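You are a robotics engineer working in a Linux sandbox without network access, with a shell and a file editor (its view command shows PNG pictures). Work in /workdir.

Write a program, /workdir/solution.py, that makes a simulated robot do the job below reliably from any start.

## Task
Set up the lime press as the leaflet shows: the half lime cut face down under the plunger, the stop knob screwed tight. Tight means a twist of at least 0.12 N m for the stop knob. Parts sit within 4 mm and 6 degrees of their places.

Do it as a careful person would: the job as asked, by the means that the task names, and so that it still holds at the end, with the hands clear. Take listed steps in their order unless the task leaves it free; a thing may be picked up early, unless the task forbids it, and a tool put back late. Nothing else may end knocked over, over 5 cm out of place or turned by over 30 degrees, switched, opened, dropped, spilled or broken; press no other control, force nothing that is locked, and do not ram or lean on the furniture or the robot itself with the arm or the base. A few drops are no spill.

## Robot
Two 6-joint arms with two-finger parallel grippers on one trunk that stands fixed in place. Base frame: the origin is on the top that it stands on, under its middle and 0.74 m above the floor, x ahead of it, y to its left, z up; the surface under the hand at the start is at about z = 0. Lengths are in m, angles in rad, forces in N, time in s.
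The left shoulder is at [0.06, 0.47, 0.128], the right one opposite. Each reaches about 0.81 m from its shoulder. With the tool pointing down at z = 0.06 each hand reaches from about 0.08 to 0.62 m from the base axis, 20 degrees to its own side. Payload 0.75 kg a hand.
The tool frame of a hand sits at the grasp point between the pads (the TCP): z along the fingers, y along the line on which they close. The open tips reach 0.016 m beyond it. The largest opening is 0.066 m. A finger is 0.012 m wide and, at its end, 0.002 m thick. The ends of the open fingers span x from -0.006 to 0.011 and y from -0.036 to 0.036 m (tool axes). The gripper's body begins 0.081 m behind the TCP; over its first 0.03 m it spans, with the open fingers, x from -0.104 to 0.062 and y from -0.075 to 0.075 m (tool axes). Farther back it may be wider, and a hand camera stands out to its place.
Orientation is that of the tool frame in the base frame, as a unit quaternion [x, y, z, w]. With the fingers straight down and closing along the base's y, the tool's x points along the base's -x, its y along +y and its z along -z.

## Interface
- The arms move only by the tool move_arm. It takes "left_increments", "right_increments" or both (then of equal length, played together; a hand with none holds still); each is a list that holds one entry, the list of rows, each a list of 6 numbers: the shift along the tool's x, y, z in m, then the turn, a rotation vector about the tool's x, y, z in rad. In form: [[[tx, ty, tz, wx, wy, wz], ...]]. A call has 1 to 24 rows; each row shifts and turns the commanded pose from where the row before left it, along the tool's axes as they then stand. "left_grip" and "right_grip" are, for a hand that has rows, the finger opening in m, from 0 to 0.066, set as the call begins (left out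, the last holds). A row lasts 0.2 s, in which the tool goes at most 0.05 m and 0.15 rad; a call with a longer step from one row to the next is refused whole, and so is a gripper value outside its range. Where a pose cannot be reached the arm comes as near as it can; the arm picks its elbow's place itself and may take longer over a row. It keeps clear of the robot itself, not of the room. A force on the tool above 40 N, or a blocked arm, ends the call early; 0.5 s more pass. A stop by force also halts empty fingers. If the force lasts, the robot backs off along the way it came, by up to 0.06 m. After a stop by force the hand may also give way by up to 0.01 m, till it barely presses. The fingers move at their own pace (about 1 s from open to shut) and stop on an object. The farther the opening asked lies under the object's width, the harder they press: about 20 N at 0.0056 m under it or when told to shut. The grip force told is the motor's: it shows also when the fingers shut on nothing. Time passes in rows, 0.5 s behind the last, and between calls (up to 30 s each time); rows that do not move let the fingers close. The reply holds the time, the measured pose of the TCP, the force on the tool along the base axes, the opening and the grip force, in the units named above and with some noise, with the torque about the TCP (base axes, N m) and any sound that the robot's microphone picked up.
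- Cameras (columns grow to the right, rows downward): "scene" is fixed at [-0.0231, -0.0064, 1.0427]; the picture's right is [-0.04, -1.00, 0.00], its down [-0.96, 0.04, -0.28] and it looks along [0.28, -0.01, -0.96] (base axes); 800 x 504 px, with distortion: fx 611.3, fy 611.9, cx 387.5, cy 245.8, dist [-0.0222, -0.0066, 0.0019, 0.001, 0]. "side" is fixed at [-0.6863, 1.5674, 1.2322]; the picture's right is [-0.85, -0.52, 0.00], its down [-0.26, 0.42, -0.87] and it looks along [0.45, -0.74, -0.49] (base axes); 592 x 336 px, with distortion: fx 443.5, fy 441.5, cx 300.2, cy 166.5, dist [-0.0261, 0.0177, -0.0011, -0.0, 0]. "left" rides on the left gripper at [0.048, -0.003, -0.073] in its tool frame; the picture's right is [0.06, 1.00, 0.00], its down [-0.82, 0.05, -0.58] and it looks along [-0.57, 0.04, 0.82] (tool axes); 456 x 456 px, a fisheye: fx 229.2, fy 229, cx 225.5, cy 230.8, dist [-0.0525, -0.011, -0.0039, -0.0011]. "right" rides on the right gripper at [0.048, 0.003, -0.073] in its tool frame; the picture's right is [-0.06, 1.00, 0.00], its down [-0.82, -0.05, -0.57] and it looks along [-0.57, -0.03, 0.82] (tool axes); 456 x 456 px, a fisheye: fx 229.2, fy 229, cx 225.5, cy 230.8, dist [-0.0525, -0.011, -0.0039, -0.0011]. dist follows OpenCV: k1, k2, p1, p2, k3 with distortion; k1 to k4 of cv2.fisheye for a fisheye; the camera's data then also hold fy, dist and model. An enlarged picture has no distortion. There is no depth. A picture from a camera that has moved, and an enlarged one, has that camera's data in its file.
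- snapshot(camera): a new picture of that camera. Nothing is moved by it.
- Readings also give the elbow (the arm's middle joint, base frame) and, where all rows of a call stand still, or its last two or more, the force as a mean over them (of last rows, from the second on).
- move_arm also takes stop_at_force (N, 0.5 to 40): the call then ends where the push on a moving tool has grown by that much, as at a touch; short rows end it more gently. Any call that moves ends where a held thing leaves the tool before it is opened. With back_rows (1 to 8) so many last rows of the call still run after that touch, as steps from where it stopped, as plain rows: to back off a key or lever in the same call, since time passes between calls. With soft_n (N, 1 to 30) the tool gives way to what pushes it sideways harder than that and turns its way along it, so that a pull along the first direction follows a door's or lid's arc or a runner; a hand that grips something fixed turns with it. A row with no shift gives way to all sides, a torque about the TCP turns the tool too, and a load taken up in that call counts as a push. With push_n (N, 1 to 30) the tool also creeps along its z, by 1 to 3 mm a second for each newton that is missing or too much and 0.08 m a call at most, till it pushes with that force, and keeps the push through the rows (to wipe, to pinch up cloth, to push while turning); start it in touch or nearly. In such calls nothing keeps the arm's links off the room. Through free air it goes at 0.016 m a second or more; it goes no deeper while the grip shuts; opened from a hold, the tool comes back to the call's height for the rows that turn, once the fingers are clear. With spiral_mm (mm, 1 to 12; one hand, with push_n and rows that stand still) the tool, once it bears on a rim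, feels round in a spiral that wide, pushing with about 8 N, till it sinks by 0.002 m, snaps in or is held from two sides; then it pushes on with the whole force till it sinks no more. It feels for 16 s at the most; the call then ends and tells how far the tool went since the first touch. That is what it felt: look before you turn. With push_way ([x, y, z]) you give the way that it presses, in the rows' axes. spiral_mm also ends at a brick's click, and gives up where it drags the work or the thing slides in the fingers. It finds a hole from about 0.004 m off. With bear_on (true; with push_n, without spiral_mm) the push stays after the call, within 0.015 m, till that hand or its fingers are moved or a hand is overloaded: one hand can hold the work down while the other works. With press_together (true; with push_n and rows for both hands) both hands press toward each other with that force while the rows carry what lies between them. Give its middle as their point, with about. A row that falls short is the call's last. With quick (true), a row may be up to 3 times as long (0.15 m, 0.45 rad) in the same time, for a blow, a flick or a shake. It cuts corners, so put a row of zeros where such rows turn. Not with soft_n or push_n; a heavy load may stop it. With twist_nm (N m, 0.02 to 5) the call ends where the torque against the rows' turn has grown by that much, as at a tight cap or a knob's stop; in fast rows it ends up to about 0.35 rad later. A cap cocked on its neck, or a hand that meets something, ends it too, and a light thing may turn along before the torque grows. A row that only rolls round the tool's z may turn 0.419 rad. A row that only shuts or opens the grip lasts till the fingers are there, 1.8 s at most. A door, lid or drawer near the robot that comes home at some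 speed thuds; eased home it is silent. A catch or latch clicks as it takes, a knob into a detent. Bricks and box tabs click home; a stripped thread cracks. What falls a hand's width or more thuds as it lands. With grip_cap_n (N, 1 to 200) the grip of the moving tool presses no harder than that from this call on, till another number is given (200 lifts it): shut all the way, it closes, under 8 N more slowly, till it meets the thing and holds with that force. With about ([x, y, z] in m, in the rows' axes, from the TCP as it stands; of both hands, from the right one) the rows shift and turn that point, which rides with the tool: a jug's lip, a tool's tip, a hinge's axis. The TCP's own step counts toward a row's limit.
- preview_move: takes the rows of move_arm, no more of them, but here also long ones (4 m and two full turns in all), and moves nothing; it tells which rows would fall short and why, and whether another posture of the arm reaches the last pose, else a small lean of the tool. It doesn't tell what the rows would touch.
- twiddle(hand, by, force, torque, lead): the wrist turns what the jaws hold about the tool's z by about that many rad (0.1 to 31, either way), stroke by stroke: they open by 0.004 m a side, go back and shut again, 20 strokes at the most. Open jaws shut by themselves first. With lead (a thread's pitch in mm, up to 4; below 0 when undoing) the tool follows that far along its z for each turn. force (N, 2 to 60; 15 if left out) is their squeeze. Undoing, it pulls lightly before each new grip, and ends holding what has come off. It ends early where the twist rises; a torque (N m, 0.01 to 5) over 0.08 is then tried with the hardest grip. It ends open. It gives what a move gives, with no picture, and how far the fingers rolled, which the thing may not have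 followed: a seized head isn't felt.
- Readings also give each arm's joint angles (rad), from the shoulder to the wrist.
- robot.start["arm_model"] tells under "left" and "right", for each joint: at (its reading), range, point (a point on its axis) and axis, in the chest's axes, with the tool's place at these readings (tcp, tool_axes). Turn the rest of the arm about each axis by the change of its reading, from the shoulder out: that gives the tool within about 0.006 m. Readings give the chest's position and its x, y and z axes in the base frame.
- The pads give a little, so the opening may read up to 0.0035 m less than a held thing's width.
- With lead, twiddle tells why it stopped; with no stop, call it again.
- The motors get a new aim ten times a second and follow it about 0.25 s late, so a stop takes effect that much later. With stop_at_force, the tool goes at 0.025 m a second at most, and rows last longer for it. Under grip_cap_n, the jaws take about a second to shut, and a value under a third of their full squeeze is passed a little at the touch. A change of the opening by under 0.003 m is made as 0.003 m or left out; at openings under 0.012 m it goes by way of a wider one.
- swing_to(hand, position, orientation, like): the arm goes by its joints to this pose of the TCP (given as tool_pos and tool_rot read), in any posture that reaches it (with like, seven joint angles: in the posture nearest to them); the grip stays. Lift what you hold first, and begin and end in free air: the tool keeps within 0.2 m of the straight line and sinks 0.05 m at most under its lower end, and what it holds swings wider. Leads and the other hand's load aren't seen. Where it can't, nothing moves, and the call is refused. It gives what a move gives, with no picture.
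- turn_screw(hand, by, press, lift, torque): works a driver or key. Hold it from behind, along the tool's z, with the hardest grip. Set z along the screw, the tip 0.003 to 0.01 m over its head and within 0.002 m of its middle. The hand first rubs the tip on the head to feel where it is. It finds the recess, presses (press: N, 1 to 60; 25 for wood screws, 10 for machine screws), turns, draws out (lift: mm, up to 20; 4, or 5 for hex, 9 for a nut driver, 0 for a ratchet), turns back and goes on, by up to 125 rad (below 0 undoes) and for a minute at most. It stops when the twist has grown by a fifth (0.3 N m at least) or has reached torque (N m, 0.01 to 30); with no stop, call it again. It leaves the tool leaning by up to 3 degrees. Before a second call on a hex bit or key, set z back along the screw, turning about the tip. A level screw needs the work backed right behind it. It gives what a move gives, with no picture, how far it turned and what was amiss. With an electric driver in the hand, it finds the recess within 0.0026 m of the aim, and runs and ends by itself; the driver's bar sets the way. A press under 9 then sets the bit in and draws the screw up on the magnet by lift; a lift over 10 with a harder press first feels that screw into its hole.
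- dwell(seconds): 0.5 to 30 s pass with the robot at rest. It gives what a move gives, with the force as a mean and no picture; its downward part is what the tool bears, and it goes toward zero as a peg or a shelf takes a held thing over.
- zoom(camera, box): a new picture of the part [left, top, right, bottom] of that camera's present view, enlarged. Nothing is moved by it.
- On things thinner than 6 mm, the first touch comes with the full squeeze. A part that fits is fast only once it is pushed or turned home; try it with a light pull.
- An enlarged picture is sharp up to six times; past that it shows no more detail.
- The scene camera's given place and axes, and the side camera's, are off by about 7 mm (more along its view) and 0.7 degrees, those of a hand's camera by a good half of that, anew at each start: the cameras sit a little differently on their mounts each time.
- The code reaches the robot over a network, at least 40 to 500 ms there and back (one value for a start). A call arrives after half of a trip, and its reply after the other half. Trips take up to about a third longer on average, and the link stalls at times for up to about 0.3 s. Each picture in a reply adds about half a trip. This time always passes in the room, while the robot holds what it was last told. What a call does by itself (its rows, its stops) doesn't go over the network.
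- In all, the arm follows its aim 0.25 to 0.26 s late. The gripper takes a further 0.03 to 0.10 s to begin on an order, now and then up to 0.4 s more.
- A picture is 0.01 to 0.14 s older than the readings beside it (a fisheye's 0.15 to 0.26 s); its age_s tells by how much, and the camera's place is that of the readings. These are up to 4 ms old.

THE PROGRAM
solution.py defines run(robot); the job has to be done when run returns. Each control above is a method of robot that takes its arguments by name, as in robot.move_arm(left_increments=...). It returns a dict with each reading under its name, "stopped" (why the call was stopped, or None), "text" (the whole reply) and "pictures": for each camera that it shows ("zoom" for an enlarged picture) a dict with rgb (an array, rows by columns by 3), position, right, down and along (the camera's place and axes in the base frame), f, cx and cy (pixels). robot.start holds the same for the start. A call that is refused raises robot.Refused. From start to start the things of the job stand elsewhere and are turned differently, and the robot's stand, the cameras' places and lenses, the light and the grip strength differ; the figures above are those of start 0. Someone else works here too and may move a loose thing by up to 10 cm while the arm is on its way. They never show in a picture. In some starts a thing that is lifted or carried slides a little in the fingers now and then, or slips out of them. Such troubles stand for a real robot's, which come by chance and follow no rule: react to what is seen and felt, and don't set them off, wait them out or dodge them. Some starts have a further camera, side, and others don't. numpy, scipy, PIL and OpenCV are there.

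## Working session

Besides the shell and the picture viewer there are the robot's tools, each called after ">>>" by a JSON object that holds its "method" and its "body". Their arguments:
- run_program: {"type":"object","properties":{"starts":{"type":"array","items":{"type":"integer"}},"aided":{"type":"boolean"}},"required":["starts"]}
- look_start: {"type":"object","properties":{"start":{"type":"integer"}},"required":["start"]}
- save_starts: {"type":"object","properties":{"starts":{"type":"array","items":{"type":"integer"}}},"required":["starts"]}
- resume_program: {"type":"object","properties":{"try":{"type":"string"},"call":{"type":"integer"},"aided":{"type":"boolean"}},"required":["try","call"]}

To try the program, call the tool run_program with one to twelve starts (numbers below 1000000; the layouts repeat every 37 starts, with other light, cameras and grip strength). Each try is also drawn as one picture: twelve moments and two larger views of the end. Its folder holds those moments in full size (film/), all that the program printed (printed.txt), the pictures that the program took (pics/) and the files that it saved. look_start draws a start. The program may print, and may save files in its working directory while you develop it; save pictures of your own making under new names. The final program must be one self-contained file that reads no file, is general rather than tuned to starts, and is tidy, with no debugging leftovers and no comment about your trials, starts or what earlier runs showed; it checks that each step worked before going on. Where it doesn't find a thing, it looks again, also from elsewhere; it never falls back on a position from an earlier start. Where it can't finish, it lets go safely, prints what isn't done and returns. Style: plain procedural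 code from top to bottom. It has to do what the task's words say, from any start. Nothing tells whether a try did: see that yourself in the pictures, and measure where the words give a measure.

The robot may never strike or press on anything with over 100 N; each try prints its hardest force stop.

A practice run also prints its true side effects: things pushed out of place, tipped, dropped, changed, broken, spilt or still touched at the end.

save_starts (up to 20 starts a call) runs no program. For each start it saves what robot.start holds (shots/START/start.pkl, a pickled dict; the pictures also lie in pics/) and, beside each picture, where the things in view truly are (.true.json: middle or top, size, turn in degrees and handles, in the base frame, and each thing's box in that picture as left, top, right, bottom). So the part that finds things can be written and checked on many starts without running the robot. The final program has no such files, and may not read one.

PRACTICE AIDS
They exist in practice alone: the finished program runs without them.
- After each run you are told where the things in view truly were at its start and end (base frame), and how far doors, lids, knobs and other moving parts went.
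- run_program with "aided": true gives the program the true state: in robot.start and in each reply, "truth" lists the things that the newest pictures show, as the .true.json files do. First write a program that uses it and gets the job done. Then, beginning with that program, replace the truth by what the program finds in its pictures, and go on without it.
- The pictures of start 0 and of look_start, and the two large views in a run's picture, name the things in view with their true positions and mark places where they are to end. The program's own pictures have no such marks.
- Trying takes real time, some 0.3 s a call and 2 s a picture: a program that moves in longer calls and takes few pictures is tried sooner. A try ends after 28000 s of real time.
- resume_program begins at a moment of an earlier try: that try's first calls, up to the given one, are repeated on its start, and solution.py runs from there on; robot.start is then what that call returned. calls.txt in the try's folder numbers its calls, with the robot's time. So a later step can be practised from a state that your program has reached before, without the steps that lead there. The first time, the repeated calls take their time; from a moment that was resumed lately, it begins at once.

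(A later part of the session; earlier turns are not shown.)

View /workdir/pics/b.png

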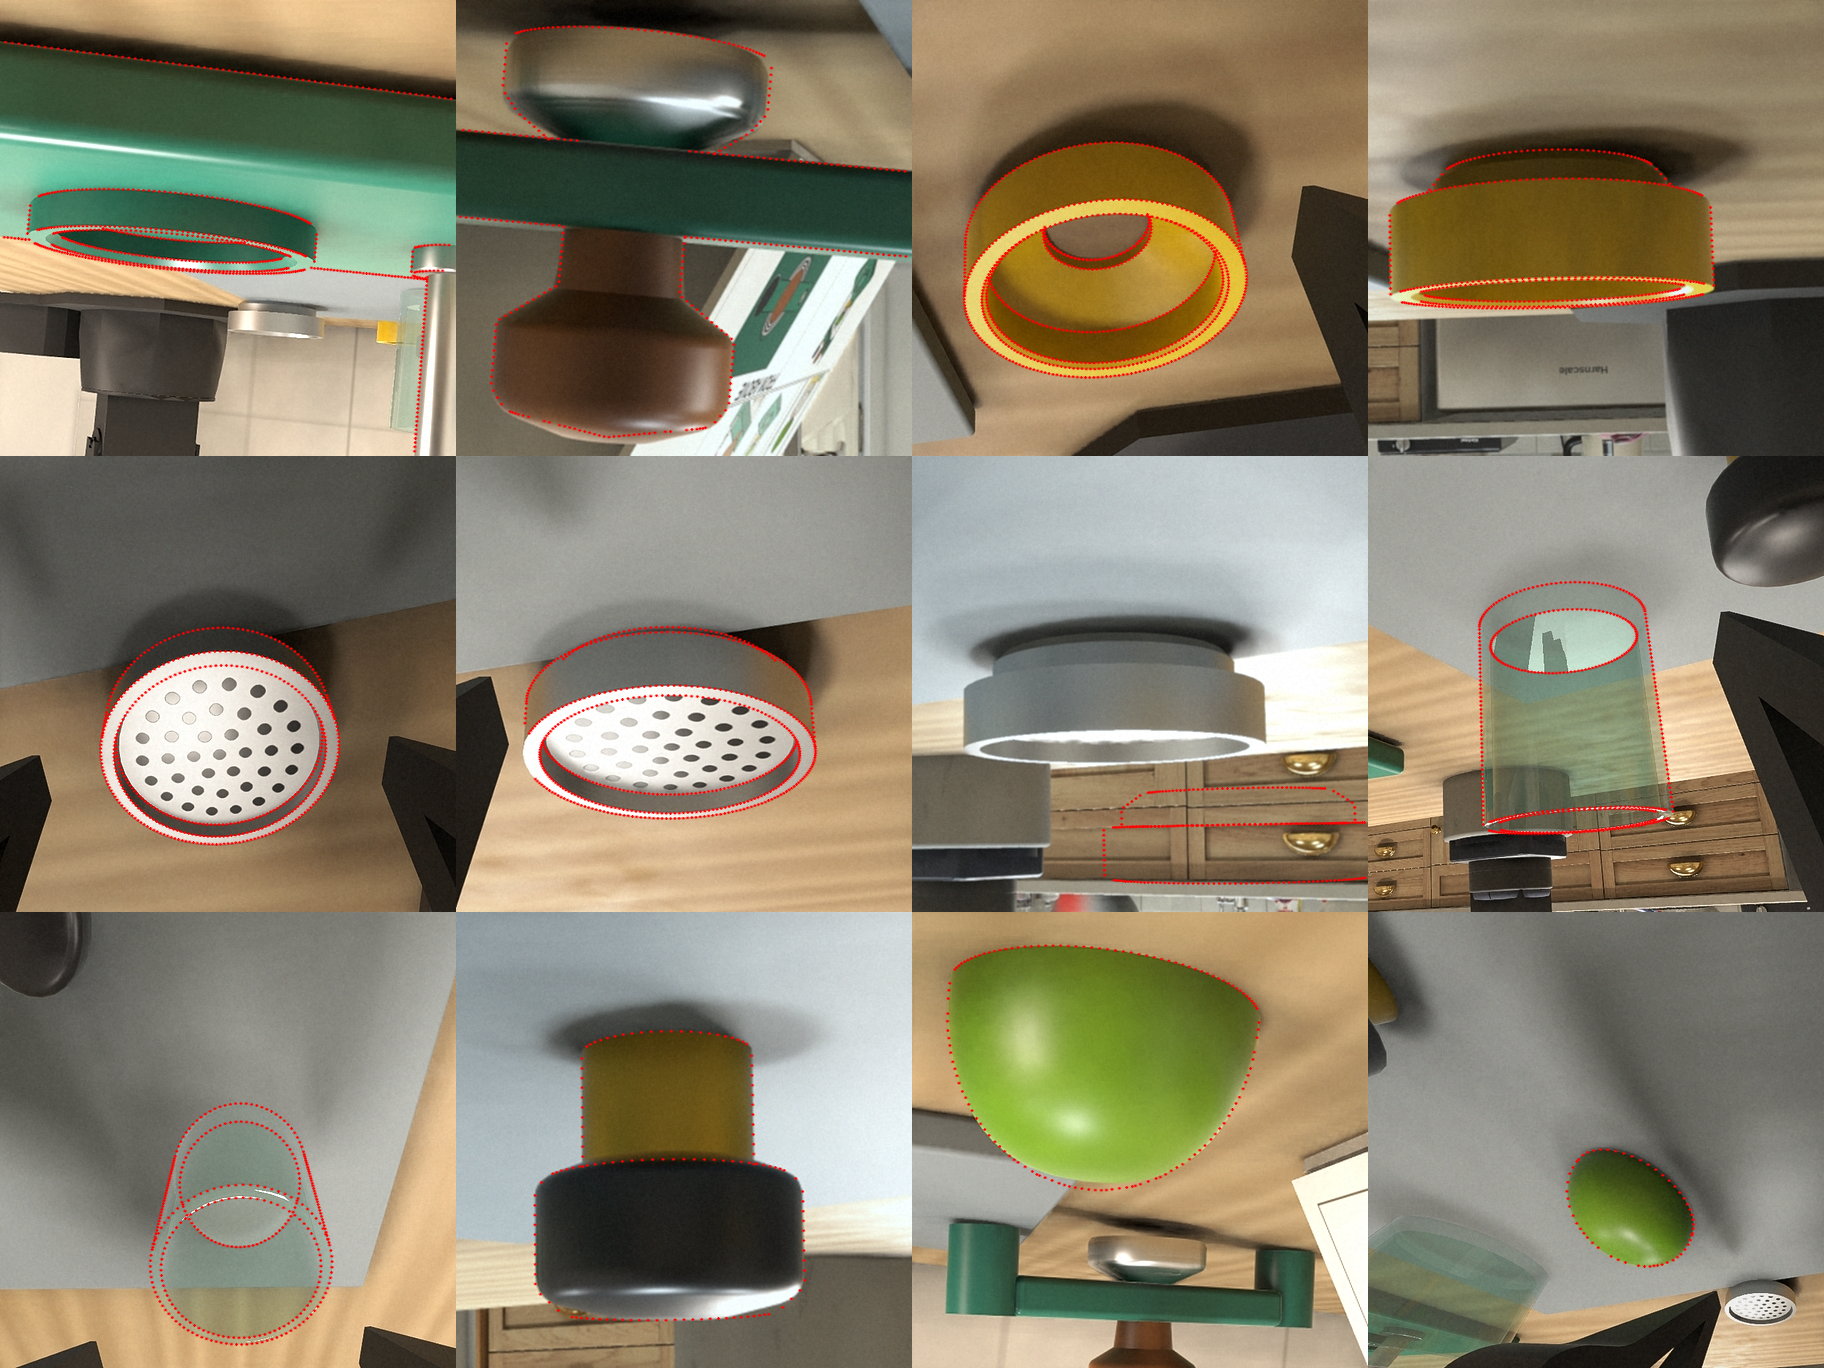

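```bash
cd /workdir; ls; ls dev; wc -l dev/*.py; cat dev/p1_geom.py; cat dev/p3_fit.py
```

```text
dev
pics
runs
shots
solution.py
start0
D.pkl
ba.py
exphead.py
kin.py
p1_geom.py
p3_fit.py
shapes0.py
t1.py
t2.py
t3.py
ut.py
vt.py
   35 dev/ba.py
   94 dev/exphead.py
   33 dev/kin.py
   77 dev/p1_geom.py
  249 dev/p3_fit.py
   19 dev/shapes0.py
   15 dev/t1.py
   30 dev/t2.py
   17 dev/t3.py
   19 dev/ut.py
   16 dev/vt.py
  604 total
import numpy as np
import cv2
from scipy.spatial.transform import Rotation

MM = 0.001
DEG = np.pi / 180
UP = np.array([0.0, 0.0, 1.0])


# ---------------------------------------------------------------- poses

def unit(v):
    return v / np.maximum(np.linalg.norm(v, axis=-1, keepdims=True), 1e-12)


def rot_y(a):
    return np.array([[np.cos(a), 0, np.sin(a)], [0, 1, 0], [-np.sin(a), 0, np.cos(a)]])


def rot_z(a):
    return np.array([[np.cos(a), -np.sin(a), 0], [np.sin(a), np.cos(a), 0], [0, 0, 1]])


def rot_of(vector):
    return cv2.Rodrigues(np.array(vector, float))[0]


def vector_of(rot):
    return Rotation.from_matrix(rot).as_rotvec()


def pose_of(point=(0, 0, 0), rot=np.eye(3)):
    pose = np.eye(4)
    pose[:3, :3] = rot
    pose[:3, 3] = point
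    return pose


def inverse(pose):
    return pose_of(-pose[:3, :3].T @ pose[:3, 3], pose[:3, :3].T)


def carry(pose, points):
    return np.asarray(points, float) @ pose[:3, :3].T + pose[:3, 3]


def nudged(pose, step):
    """The pose shifted by step[:3] and turned about its own origin by step[3:], in the outer axes."""
    return pose_of(pose[:3, 3] + step[:3], rot_of(step[3:]) @ pose[:3, :3])


def shifted(pose, shift):
    return pose_of(pose[:3, 3] + shift, pose[:3, :3])


def gap(goal, pose):
    """The step that nudges pose onto goal."""
    return np.r_[goal[:3, 3] - pose[:3, 3], vector_of(goal[:3, :3] @ pose[:3, :3].T)]


def angle_between(a, b):
    return np.arccos(np.clip(unit(a) @ unit(b), -1, 1))


def turn_onto(a, b):
    """The least rotation that takes direction a to direction b."""
    return rot_of(unit(np.cross(a, b)) * angle_between(a, b))


def heading(v):
    return np.arctan2(v[1], v[0])


def wrapped(a):
    return (a + np.pi) % (2 * np.pi) - np.pi


# ---------------------------------------------------------------- outlines

def turned(profile, soft=(), x=0.0):
    """A solid of revolution. The profile (radius, height in mm) runs up the outside; soft corners show no crease."""
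    corners = np.array(profile, float) * MM
    raster = np.zeros((800, 160), np.uint8)
    cv2.fillPoly(raster, [np.round(corners / (0.25 * MM) * 16 + [0, 64]).astype(np.int32)], 1, shift=4)
    raster = cv2.erode(raster, np.ones((3, 3), np.uint8), borderType=cv2.BORDER_REPLICATE)
    sharp = np.array([i not in soft for i in range(len(corners))])
    return {"corners": corners, "sharp": sharp, "at": np.array([x * MM, 0, 0]), "raster": raster > 0}


def slab(half_x, half_y, bottom, top, rounding):
    """A box with rounded edges, in mm."""
    return {"at": np.array([0, 0, (bottom + top) / 2]) * MM, "rounding": rounding * MM,
            "half": (np.array([half_x, half_y, (top - bottom) / 2]) - rounding) * MM}


def inside(piece, points):
    p = points - piece["at"]
    if "half" in piece:
        return np.linalg.norm(np.maximum(np.abs(p) - piece["half"], 0), axis=-1) < piece["rounding"] - 0.25 * MM
    col = np.clip(np.hypot(p[..., 0], p[..., 1]) / (0.25 * MM) + 0.5, 0, 159).astype(int)
    row = np.clip(p[..., 2] / (0.25 * MM) + 4.5, 0, 799).astype(int)
    return piece["raster"][row, col]


def along_line(a, b, spacing):
    count = max(1, int(np.linalg.norm(b - a) / spacing))
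    share = (np.arange(count)[:, None] + 0.5) / count
    return a + share * (b - a), np.tile(unit(b - a), (count, 1))


def turned_outline(piece, eye, spacing):
    corners, found = piece["corners"], []
    sides = np.diff(corners, axis=0)
    normals = unit(np.c_[sides[:, 1], -sides[:, 0]])
    reach, bearing = np.hypot(eye[0], eye[1]), heading(eye)
    for i, (radius, height) in enumerate(corners):
        if radius == 0:
            continue
        count = max(12, int(2 * np.pi * radius / spacing))
        turn = bearing + (np.arange(count) + 0.5) * 2 * np.pi / count
        toward = np.c_[reach * np.cos(turn - bearing) - radius, np.full(count, eye[2] - height)]
        before, after = toward @ normals[i - 1] > 0, toward @ normals[i % len(normals)] > 0
        turn = turn[(before | after) if piece["sharp"][i] else (before != after)]
        found.append((np.c_[radius * np.cos(turn), radius * np.sin(turn), np.full(len(turn), height)],
                      np.c_[-np.sin(turn), np.cos(turn), np.zeros(len(turn))]))
    for (r0, z0), (r1, z1), (out, up) in zip(corners, corners[1:], normals):
        cosine = (out * r0 - up * (eye[2] - z0)) / (out * reach) if out > 0.05 else 2
        for turn in (bearing + np.arccos(cosine) * np.array([-1, 1]) if abs(cosine) < 1 else ()):
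            way = np.array([np.cos(turn), np.sin(turn), 0])
            found.append(along_line(r0 * way + z0 * UP, r1 * way + z1 * UP, spacing))
    return found


def slab_outline(piece, eye, spacing):
    found = []
    for axis in range(3):
        way = np.eye(3)[axis]
        for signs in ((1, 1), (1, -1), (-1, 1), (-1, -1)):
            middle = np.insert(np.array(signs, float), axis, 0) * piece["half"]
            for normal in (unit(np.cross(way, eye - middle)) * s for s in (1, -1)):
                if np.all(normal * middle >= 0):
                    centre, half = middle + normal * piece["rounding"], way * piece["half"]
                    found.append(along_line(centre - half, centre + half, spacing))
    return found


def outline(shape, eye, spacing):
    """Points and tangents of the edges of a shape that can be seen from the eye (all in the shape's frame)."""
    found = [along_line(a, b, spacing) for a, b in shape.get("lines", ())]
    for piece in shape.get("pieces", ()):
        edges = (slab_outline if "half" in piece else turned_outline)(piece, eye - piece["at"], spacing)
        found += [(points + piece["at"], tangents) for points, tangents in edges]
    points, tangents = (np.concatenate(column) for column in zip(*found))
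    if "pieces" in shape and not shape.get("clear"):
        steps = np.r_[0.7, 1.2, 2, 3, np.arange(4.5, 60, 2), np.arange(60, 170, 4)] * MM
        rays = points[:, None] + unit(eye - points)[:, None] * steps[:, None]
        hidden = np.any([inside(piece, rays).any(axis=1) for piece in shape["pieces"]], axis=0)
        points, tangents = points[~hidden], tangents[~hidden]
    return points, tangents


# ---------------------------------------------------------------- pictures

def camera_pose(picture):
    axes = np.column_stack([picture["right"], picture["down"], picture["along"]])
    return pose_of(picture["position"], Rotation.from_matrix(axes).as_matrix())


def view_of(picture, pose):
    """A picture with the pose of its camera, and its brightness and two colour contrasts."""
    view = dict(picture, pose=pose)
    red, green, blue = cv2.GaussianBlur(picture["rgb"].astype(np.float32), (0, 0), 0.9).transpose(2, 0, 1)
    view["tones"] = np.dstack([(red + green + blue) / 3 + 25, 2.0 * (green - red), 1.0 * (green - blue)])
    view["open"] = np.ones(red.shape, np.uint8)
    if picture.get("model") == "fisheye":
        rows, cols = np.indices(red.shape)
        view["open"][np.hypot(cols - picture["cx"], rows - picture["cy"]) > 0.47 * red.shape[1]] = 0
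    return view


def project(view, points):
    p = carry(inverse(view["pose"]), points)
    x, y, z = p[..., 0], p[..., 1], p[..., 2]
    k = view.get("dist")
    if view.get("model") == "fisheye":
        radius = np.maximum(np.hypot(x, y), 1e-9)
        a = np.arctan2(radius, z)
        scale = a * (1 + k[0] * a**2 + k[1] * a**4 + k[2] * a**6 + k[3] * a**8) / radius
        x, y = x * scale, y * scale
    else:
        x, y = x / np.maximum(z, 1e-4), y / np.maximum(z, 1e-4)
        if k is not None:
            rr = np.minimum(x * x + y * y, 2.0)
            scale = 1 + k[0] * rr + k[1] * rr**2 + k[4] * rr**3
            x, y = (x * scale + 2 * k[2] * x * y + k[3] * (rr + 2 * x * x),
                    y * scale + 2 * k[3] * x * y + k[2] * (rr + 2 * y * y))
    return np.stack([view["cx"] + view["f"] * x, view["cy"] + view.get("fy", view["f"]) * y], axis=-1)


def sampled(image, pixels):
    pixels = pixels.astype(np.float32)
    return cv2.remap(image, pixels[..., 0], pixels[..., 1], cv2.INTER_LINEAR, borderMode=cv2.BORDER_REPLICATE)


def in_sight(view, pixels):
    rows, cols = view["open"].shape
    col, row = np.round(np.clip(pixels, -1, 5000)).astype(int).T
    within = (col >= 3) & (col < cols - 3) & (row >= 3) & (row < rows - 3)
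    return within & (view["open"][np.clip(row, 0, rows - 1), np.clip(col, 0, cols - 1)] > 0)


def cover(view, points, margin=1.0 * MM):
    """Marks the part of a view behind the hull of these points as hidden."""
    local = carry(inverse(view["pose"]), points)
    points = points[local[:, 2] > 5 * MM]
    if len(points) > 2:
        hull = cv2.convexHull(np.clip(project(view, points), -20000, 20000).astype(np.int32))
        cv2.fillConvexPoly(view["open"], hull, 0)
        width = 2 * margin * view["f"] / np.linalg.norm(local, axis=1).mean()
        cv2.polylines(view["open"], [hull], True, 0, max(1, int(width)))


# ---------------------------------------------------------------- fitting a shape to edges

def trace(view, shape, pose):
    """The shape's edges in a view: pixels, normals, and how a nudge of the pose moves each along its normal."""
    eye = carry(inverse(pose), view["pose"][:3, 3])
    spacing = max(1.0 * MM, 4 * np.linalg.norm(eye) / view["f"])
    points, tangents = outline(shape, eye, spacing)
    points, tangents = carry(pose, points), tangents @ pose[:3, :3].T
    pixels = project(view, points)
    slopes = np.stack([project(view, points + 1e-5 * way) - pixels for way in np.eye(3)], axis=-1) / 1e-5
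    along = np.einsum("nij,nj->ni", slopes, tangents)
    keep = in_sight(view, pixels) & (np.linalg.norm(along, axis=1) > 0.25 * np.linalg.norm(slopes, axis=(1, 2)))
    normals = unit(along[keep])[:, ::-1] * [1, -1]
    shift = np.einsum("ni,nij->nj", normals, slopes[keep])
    return pixels[keep], normals, np.c_[shift, np.cross(points[keep] - pose[:3, 3], shift)]


def crossings(view, pixels, normals, reach, faint):
    """Offsets and strengths (0 to 1) of the picture's edges along each normal."""
    offsets = np.arange(-reach - 2, reach + 3)
    line = pixels[:, None] + offsets[:, None] * normals[:, None]
    side = normals[:, None, ::-1] * [1, -1]
    tones = sum(sampled(view["tones"], line + s * side) for s in (-2, -1, 0, 1, 2)) / 5
    slope = np.linalg.norm(tones[:, 2:] - tones[:, :-2], axis=2) / 2
    before, here, after = slope[:, :-2], slope[:, 1:-1], slope[:, 2:]
    peak = (here > before) & (here >= after)
    places = offsets[2:-2] + np.where(peak, 0.5 * (after - before) / np.maximum(2 * here - before - after, 1e-9), 0)
    return places, peak * here**3 / (here**3 + (faint * tones[:, 2:-2, 0])**3)


def edge_maps(view, shrink, faint):
    """Edge strength for eight directions in a shrunk picture."""
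    tones = cv2.resize(view["tones"], None, fx=1 / shrink, fy=1 / shrink, interpolation=cv2.INTER_AREA)
    tones = cv2.GaussianBlur(tones, (0, 0), 0.7)
    gx, gy = cv2.Sobel(tones, -1, 1, 0, scale=1 / 8), cv2.Sobel(tones, -1, 0, 1, scale=1 / 8)
    whole = np.sum(gx * gx + gy * gy, axis=2) + 1e-9
    maps = []
    for a in np.arange(8) * np.pi / 8:
        part = np.sum((gx * np.cos(a) + gy * np.sin(a))**2, axis=2)
        strength = ((part / whole)**3 * part / (part + (faint * tones[..., 0])**2)).astype(np.float32)
        maps.append(cv2.GaussianBlur(strength, (0, 0), 0.8) - 0.7 * cv2.GaussianBlur(strength, (0, 0), 4))
    return np.array(maps)


def first_guesses(view, shape, pose, reach, count):
    """The poses, shifted across the line of sight by up to reach, at which the outline best covers edges."""
    pixels, normals, _ = trace(view, shape, pose)
    if len(pixels) < 12:
        return []
    depth = max(carry(inverse(view["pose"]), pose[:3, 3])[2], 0.02)
    shrink = max(1.0, np.ptp(pixels, axis=0).max() / 70)
    maps = edge_maps(view, shrink, 2 * shape.get("faint", 0.015))
    steps = int(min(reach * view["f"] / depth / shrink + 1, 60))
    maps = np.pad(maps, ((0, 0), (steps + 2, steps + 2), (steps + 2, steps + 2)))
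    ways = np.round(np.arctan2(normals[:, 1], normals[:, 0]) / (np.pi / 8)).astype(int) % 8
    score = np.zeros((2 * steps + 1, 2 * steps + 1), np.float32)
    for way, (col, row) in zip(ways, np.round((pixels + 0.5) / shrink + 1.5).astype(int)):
        score += maps[way, row:row + 2 * steps + 1, col:col + 2 * steps + 1]
    peaks = np.argwhere(score == cv2.dilate(score, np.ones((5, 5))))
    peaks = peaks[np.argsort(-score[tuple(peaks.T)])[:count]]
    across = view["pose"][:3, :2]
    slopes = np.array([project(view, pose[:3, 3] + 1e-4 * way) - project(view, pose[:3, 3]) for way in across.T]).T / 1e-4
    return [shifted(pose, across @ np.linalg.solve(slopes, (peak[::-1] - steps) * shrink)) for peak in peaks]


def refine(views, shape, pose, expected, trust, widths):
    """Pulls the outline onto the edges, narrowing the band it looks in. Gives the pose, the share of the
    outline that lies on edges and the information matrix of the pose."""
    share, information = 0.0, trust
    for width in widths:
        bands = []
        for view in views:
            pixels, normals, slopes = trace(view, shape, pose)
            if len(pixels):
                bands.append((slopes, *crossings(view, pixels, normals, int(3 * width + 2), shape.get("faint", 0.015))))
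        if sum(len(band[0]) for band in bands) < 12:
            return pose, 0.0, trust
        slopes, places, strengths = (np.concatenate(column) for column in zip(*bands))
        step, pull = np.zeros(6), gap(expected, pose)
        for _ in range(6):
            weights = strengths * np.exp(-0.5 * ((places - (slopes @ step)[:, None]) / width)**2)
            total = weights.sum(axis=1)
            aims = (weights * places).sum(axis=1) / (total + 1e-9)
            belief = total / (total + 0.15) / (10 * width**2)
            information = trust + slopes.T @ (slopes * belief[:, None])
            step = np.linalg.solve(information, slopes.T @ (belief * aims) + trust @ pull)
        pose, share = nudged(pose, step), weights.max(axis=1).mean()
    return pose, share, information


def trust_of(shift, turn):
    """An information matrix from the doubts (one number or three each) about a pose's place and turn."""
    return np.diag(1 / np.r_[np.broadcast_to(shift, 3), np.broadcast_to(turn, 3)]**2)


def fit(views, shape, expected, trust, reach=0.0):
    """The best fit of a shape near the expected pose, searched for as far as reach across the first view."""
    starts = [expected] + (first_guesses(views[0], shape, expected, reach, 3) if reach else [])
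    rough = [refine(views, shape, start, expected, trust, (5, 3, 2, 1.4)) for start in starts]
    doubts = [gap(expected, pose) @ trust @ gap(expected, pose) for pose, _, _ in rough]
    best = max(zip(rough, doubts), key=lambda pair: pair[0][1] - 0.002 * pair[1])[0][0]
    return refine(views, shape, best, expected, trust, (1.2, 1.0))
```

```bash
cd /workdir; cat dev/exphead.py; cat dev/shapes0.py; cat dev/vt.py; cat dev/ut.py; cat dev/kin.py
```

```text
import numpy as np, cv2, pickle, time
from scipy.spatial.transform import Rotation as Rot
np.set_printoptions(precision=4, suppress=True, linewidth=200)
LOG = []
S = {}
def keep(tag, r):
    r = dict(r); r["tag"] = tag
    r["pictures"] = {c: dict(p, rgb=cv2.imencode(".png", p["rgb"])[1]) for c, p in r.get("pictures", {}).items()}
    LOG.append(r)
def dump():
    pickle.dump(LOG, open("log.pkl", "wb"))
def pose(r, h):
    return np.array(r[h + "_tool_pos"]), Rot.from_quat(r[h + "_tool_rot"]).as_matrix()
def grip_rot(az, tilt):
    return (Rot.from_euler("z", az, degrees=True) * Rot.from_euler("y", 180 - tilt, degrees=True)).as_matrix()
def begin(robot):
    S["robot"] = robot
    S["r"] = robot.start
    for h in ("left", "right"):
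        S[h] = pose(robot.start, h)
    keep("start", robot.start)
SH = {"left": np.array([0.06, 0.47, 0.128]), "right": np.array([0.06, -0.47, 0.128])}
def ry(a): return np.array([[np.cos(a), 0, np.sin(a)], [0, 1, 0], [-np.sin(a), 0, np.cos(a)]])
def rz(a): return np.array([[np.cos(a), -np.sin(a), 0], [np.sin(a), np.cos(a), 0], [0, 0, 1]])
def fk(h, q):
    A = rz(q[0]) @ ry(q[1]); B = A @ ry(q[2]); R = B @ rz(q[3]) @ ry(q[4]) @ rz(q[5])
    return SH[h] + A @ [0.0595, 0, 0.3] + 0.3 * B[:, 2] + 0.1998 * R[:, 2], R
def ik(h, p, R):
    d = p - 0.1998 * R[:, 2] - SH[h]
    L1, L2, D = np.hypot(0.0595, 0.3), 0.3, np.linalg.norm(d)
    assert D < L1 + L2, ("reach", p, D)
    off = np.arctan2(0.0595, 0.3)
    q0 = np.arctan2(d[1], d[0])
    q1 = np.arctan2(np.hypot(d[0], d[1]), d[2]) - np.arccos((L1**2 + D**2 - L2**2) / (2 * L1 * D)) - off
    q2 = np.pi - np.arccos((L1**2 + L2**2 - D**2) / (2 * L1 * L2)) + off
    M = (rz(q0) @ ry(q1 + q2)).T @ R
    return np.array([q0, q1, q2, np.arctan2(M[1, 2], M[0, 2]), np.arccos(M[2, 2]), np.arctan2(M[2, 1], -M[2, 0])])
def play(h, poses, rest=1, tag="", **kw):
    p0, R0 = S[h]
    rows = []
    for p, R in poses:
        rows.append([*map(float, R0.T @ (p - p0)), *map(float, Rot.from_matrix(R0.T @ R).as_rotvec())])
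        p0, R0 = p, R
    rows += [[0.0] * 6] * rest
    for i in range(0, len(rows), 24):
        r = S["robot"].move_arm(**{h + "_increments": [rows[i:i + 24]]}, **kw)
    S[h] = (p0, R0)
    S["r"] = r
    q, Q = pose(r, h)
    e = Rot.from_matrix(Q @ R0.T).as_rotvec(degrees=True)
    extra = [l for l in r["text"].split("\n") if not l.startswith(("time", "left", "right", "chest"))]
    print(tag, h, "t", r["time"], "cmd", p0, "err", (q - p0) * 1e3, e.round(1), "F", r[h + "_force"], "w", r[h + "_gripper_width"], r[h + "_gripper_force"], r["stopped"], extra)
    if np.linalg.norm(q - p0) > 0.02 or np.linalg.norm(e) > 4:
        S[h] = (q, Q)
    r["cmd"] = (p0, R0)
    keep(tag, r)
    return r
def go(h, p, R=None, step=0.035, turn=0.12, joint=False, **kw):
    p0, R0 = S[h]
    p = np.array(p, float)
    R = R0 if R is None else R
    if joint:
        a, b = ik(h, p0, R0), ik(h, p, R)
        n = max(1, int(np.ceil(max(np.abs(b - a).max() / 0.1, np.linalg.norm(p - p0) / 0.03, np.linalg.norm(b - a) / 0.11))))
        return play(h, [fk(h, a + (b - a) * (i + 1) / n) for i in range(n)], **kw)
    w = Rot.from_matrix(R0.T @ R).as_rotvec()
    n = max(1, int(np.ceil(max(np.linalg.norm(p - p0) / step, np.linalg.norm(w) / turn))))
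    return play(h, [(p0 + (p - p0) * (i + 1) / n, R0 @ Rot.from_rotvec(w * (i + 1) / n).as_matrix()) for i in range(n)], **kw)
def scenezoom(P, half, tag):
    cam = S["robot"].start["pictures"]["scene"]
    u, v = proj(cam, P)
    return zoom("scene", [max(0, u - half * 1.58), max(0, v - half), min(800, u + half * 1.58), min(504, v + half)], tag)
def handzoom(h, P, half, tag):
    cam = snap(h, tag)["pictures"][h]
    u, v = np.clip(proj(cam, P), half, 456 - half)
    zoom(h, [u - half, v - half, u + half, v + half], tag + "z")
def run(robot):
    begin(robot)
    try:
        main(robot)
    finally:
        dump()
def snap(c, tag=""):
    r = S["robot"].snapshot(camera=c); r["at"] = {k: v for k, v in S["r"].items() if k not in ("pictures", "at")}; keep(tag, r); return r
def zoom(c, box, tag=""):
    r = S["robot"].zoom(camera=c, box=[int(b) for b in box]); r["at"] = {k: v for k, v in S["r"].items() if k not in ("pictures", "at")}; keep(tag, r); return r
def proj(cam, P):
    d = np.asarray(P, float) - cam["position"]
    x, y, z = d @ cam["right"], d @ cam["down"], d @ cam["along"]
    if cam.get("model") == "fisheye":
        r = np.hypot(x, y); t = np.arctan2(r, z); k = cam["dist"]
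        s = t * (1 + k[0] * t**2 + k[1] * t**4 + k[2] * t**6 + k[3] * t**8) / np.maximum(r, 1e-9)
        return np.stack([cam["cx"] + cam["f"] * x * s, cam["cy"] + cam["fy"] * y * s], -1)
    return np.stack([cam["cx"] + cam["f"] * x / z, cam["cy"] + cam["f"] * y / z], -1)
def build(d):
    S={}
    S['base']={'pieces':[slab(87.5,57.5,d['pb'],d['pt'],d['pr']),
        turned([(0,d['pt']-1),(d['ro'],d['pt']-1),(d['ro'],d['pt']),(d['ro'],d['rt']),(d['rc'],d['rt']),(d['ri'],d['rb']),(d['ri'],d['pt']),(0,d['pt'])],soft=(1,)),
        turned([(0,d['pt']),(d['cr'],d['pt']),(d['cr'],d['ct']),(d['p'],d['ct']),(d['p'],d['t1']),(d['tr'],d['t2']),(0,d['t2'])],soft=(3,4),x=-d['px']),
        turned([(0,d['pt']),(d['cr'],d['pt']),(d['cr'],d['ct']),(d['p'],d['ct']),(d['p'],d['s1']),(d['sr'],d['s2']),(d['th'],d['s2']),(d['th'],d['s3']),(d['er'],183),(0,183)],soft=(3,4,6,7),x=d['px'])]}
    S['collar']={'pieces':[turned([(d['ch'],0),(d['cs0'],0),(d['cs'],d['csz']),(d['cs'],d['cf']),(29,d['cf']),(29,22),(d['c1'],22),(d['c2'],d['c2z']),(d['c2'],d['c3z']),(d['ch'],d['chz']),(d['ch'],0)],soft=(2,3))]}
    S['strainer']={'pieces':[turned([(0,0),(d['ss0'],0),(d['ss'],d['ssz']),(d['ss'],d['sf']),(29,d['sf']),(29,18),(d['si'],18),(d['si'],d['sz']),(0,d['sz'])],soft=(2,3))]}
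    S['glass']={'clear':True,'faint':0.006,'pieces':[turned([(0,0),(d['g0'],0),(26,60),(d['gi'],60),(d['gi0'],d['gz']),(0,d['gz'])])]}
    S['lime']={'pieces':[turned([(0,0),(22.5,0)]+[(22.5*np.cos(a),d['l0']+(d['lh']-d['l0'])*np.sin(a)) for a in np.radians(np.arange(0,90,10))]+[(0,d['lh'])],soft=range(2,13))]}
    S['knob']={'pieces':[turned([(0,0),(d['kb'],0),(d['kb'],d['k0']),(14-d['kc0'],d['k0']),(14,d['k0']+d['kc0']),(14,d['k1']),(d['kr2'],d['k2']),(0,28)],soft=range(3,8))]}
    sl=[(d['bh'],d['b0']),(12,d['b0']),(12,d['b1']),(d['bc'],d['b1']),(d['bh'],d['b1']-d['bcz']),(d['bh'],d['b0'])]
    S['bar']={'pieces':[slab(d['bl'],d['bw'],d['bb'],d['b1'],d['br']),turned(sl,x=65),turned(sl,x=-65),
        turned([(0,0),(22,0),(22,d['u1']),(d['u2r'],d['u2']),(d['wn'],d['u3']),(d['wn'],d['w0']),(d['wr'],d['w2']),(d['wr'],d['w3']),(d['w4r'],d['w4']),(0,64)],soft=(2,3,4,5,6,7,8,9))]}
    return S
D=dict(pb=0,pt=16,pr=2.5,ro=32,rt=22,rc=28,ri=26.7,rb=20.5,cr=9,ct=22,p=5,t1=174.5,t2=179,tr=2.5,px=65,s1=171,sr=4,s2=173,th=3,s3=181.5,er=2,
 ch=12,cs0=17,csz=4,cs=22.5,cf=8,c1=25.5,c2=24.5,c2z=21,c3z=13,chz=2,ss0=20,ssz=3.5,ss=24,sf=8,si=25.5,sz=12,g0=26,gi0=23.5,gi=23.5,gz=6,l0=1,lh=25,
 kb=9,k0=14,kc0=1.5,k1=25,kr2=11.5,k2=27.3,bh=5.8,b0=2,b1=30,bc=6.6,bcz=1,bl=56,bw=10,bb=18,br=2,u1=8,u2r=20,u2=12,u3=18,wn=10,w0=42,wr=20,w2=48,w3=58,w4r=16,w4=62)
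D.update(pt=16.3,pr=3,ro=32,rt=23.5,rc=28,ri=26.2,rb=21.5,ct=22.4,t1=176,t2=180,s1=170,s2=172,b0=0,b1=29.5,bl=57,bw=10.7,bb=16.3,w2=46,w3=57,w4r=17.5,w4=60)
from ut import *
exec(open('/workdir/dev/p1_geom.py').read()); exec(open('/workdir/dev/p3_fit.py').read())
def draw(view,shape,pose,img=None,col=(255,0,0),scale=1):
    img=(cv2.resize(view['rgb'],None,fx=scale,fy=scale,interpolation=cv2.INTER_CUBIC) if img is None else img).copy()
    px,n,_=trace(view,shape,pose)
    for p in px: cv2.circle(img,tuple(np.round(((p+0.5)*scale-0.5)*8).astype(int)),6,col,-1,cv2.LINE_AA,3)
    return img
def true_pose(rec,name):
    for t in rec['truth']:
        if t['name'].split()[-1]==name:
            return pose_of(np.array(t['centre'])-[0,0,t['size'][2]/2],rot_z(np.radians(t['yaw'])))
def tool_pose(r,h): return pose_of(r[h+'_tool_pos'],Rotation.from_quat(r[h+'_tool_rot']).as_matrix())
def rough_fingers(view,tool,w=0.066):
    for s in (1,-1):
        P=np.array([[x,s*(w/2/MM+y),z] for x,y,z in [(-7,-1,17),(7,-1,17),(-7,3,17),(7,3,17),(28,0,-50),(-28,0,-50),(28,25,-50),(-28,25,-50)]])*MM
        cover(view,carry(tool,P),2.5*MM)
import pickle, cv2, numpy as np, glob
np.set_printoptions(precision=4, suppress=True, linewidth=200)
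def load(run):
    f=glob.glob(f'/workdir/runs/{run}_*/log.pkl')[0]
    L=pickle.load(open(f,'rb'))
    for r in L:
        for p in r.get('pictures',{}).values():
            if p['rgb'].ndim<3: p['rgb']=cv2.imdecode(p['rgb'],1)
    return L
def pics(L):
    return {r['tag']:dict(list(r['pictures'].values())[0],rec=r) for r in L if r.get('pictures') and r['tag']!='start'}
def sheet(ims,cols,name='a',labels=None,scale=1):
    ims=[cv2.resize(i,None,fx=scale,fy=scale,interpolation=cv2.INTER_AREA if scale<1 else cv2.INTER_CUBIC) if scale!=1 else i for i in ims]
    h=max(i.shape[0] for i in ims); w=max(i.shape[1] for i in ims)
    rows=-(-len(ims)//cols); out=np.zeros((rows*h,cols*w,3),np.uint8)
    for k,i in enumerate(ims):
        y,x=k//cols*h,k%cols*w; out[y:y+i.shape[0],x:x+i.shape[1]]=i[...,::-1]
        if labels: cv2.putText(out,str(labels[k]),(x+3,y+14),0,0.5,(255,0,255),1)
    cv2.imwrite(f'/workdir/pics/{name}.png',out)
import numpy as np, pickle, json, glob
from scipy.spatial.transform import Rotation as Rot
def truth(i):
    T={}
    for f in glob.glob(f'/workdir/shots/{i}/pics/*.true.json'):
        for t in json.load(open(f))['things']: T[t['name'].split()[-1]]=t
    return T
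def start(i): return pickle.load(open(f'/workdir/shots/{i}/start.pkl','rb'))
def fk_model(m,q):
    R=np.eye(3); t=np.zeros(3)
    for j in range(7):
        a=np.array(m['axis'][j]); p=np.array(m['point'][j])
        Rj=Rot.from_rotvec(a*(q[j]-m['at'][j])).as_matrix()
        t=t+R@(p-Rj@p); R=R@Rj
    return R@np.array(m['tcp'])+t+[0,0,0.128], R@np.array(m['tool_axes']).T
if __name__=='__main__':
    np.set_printoptions(precision=4,suppress=True,linewidth=200)
    for i in (0,11,5):
        s=start(i)
        for h in ('left','right'):
            m=s['arm_model'][h]
            p,R=fk_model(m,np.zeros(7)); print(h,p,R.ravel())
            P=np.array(m['point']); print([np.linalg.norm(P[b]-P[a]).round(4) for a,b in ((1,3),(3,5),(5,6))], np.linalg.norm(P[5]-m['tcp']))
            for j in (0,1,3,4,5,6):
                q=np.zeros(7); q[j]=0.01
                if i==0: print('   ',j,Rot.from_matrix(fk_model(m,q)[1]@R.T).as_rotvec()/0.01)
    for i in range(37):
        T=truth(i); b=np.array(T['base']['centre'][:2]); a=np.radians(T['base']['yaw']); u=np.array([np.cos(a),np.sin(a)])
        L=np.array([.06,.47]); Rr=np.array([.06,-.47])
        def rel(S):
            d=b-S; ang=(np.degrees(np.arctan2(d[1],d[0]))-T['base']['yaw'])%180-90
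            return f"{np.linalg.norm(d):.3f} +{np.linalg.norm(d+.065*u):.3f} -{np.linalg.norm(d-.065*u):.3f} off{ang:4.0f}"
        print(i,'R',rel(Rr),'| L',rel(L),'| left start',start(i)['left_tool_pos'][1]<0.3,'| parts from R',*[f"{np.linalg.norm(np.array(T[k]['centre'][:2])-Rr):.2f}" for k in 'glass collar strainer lime bar knob'.split()])
```

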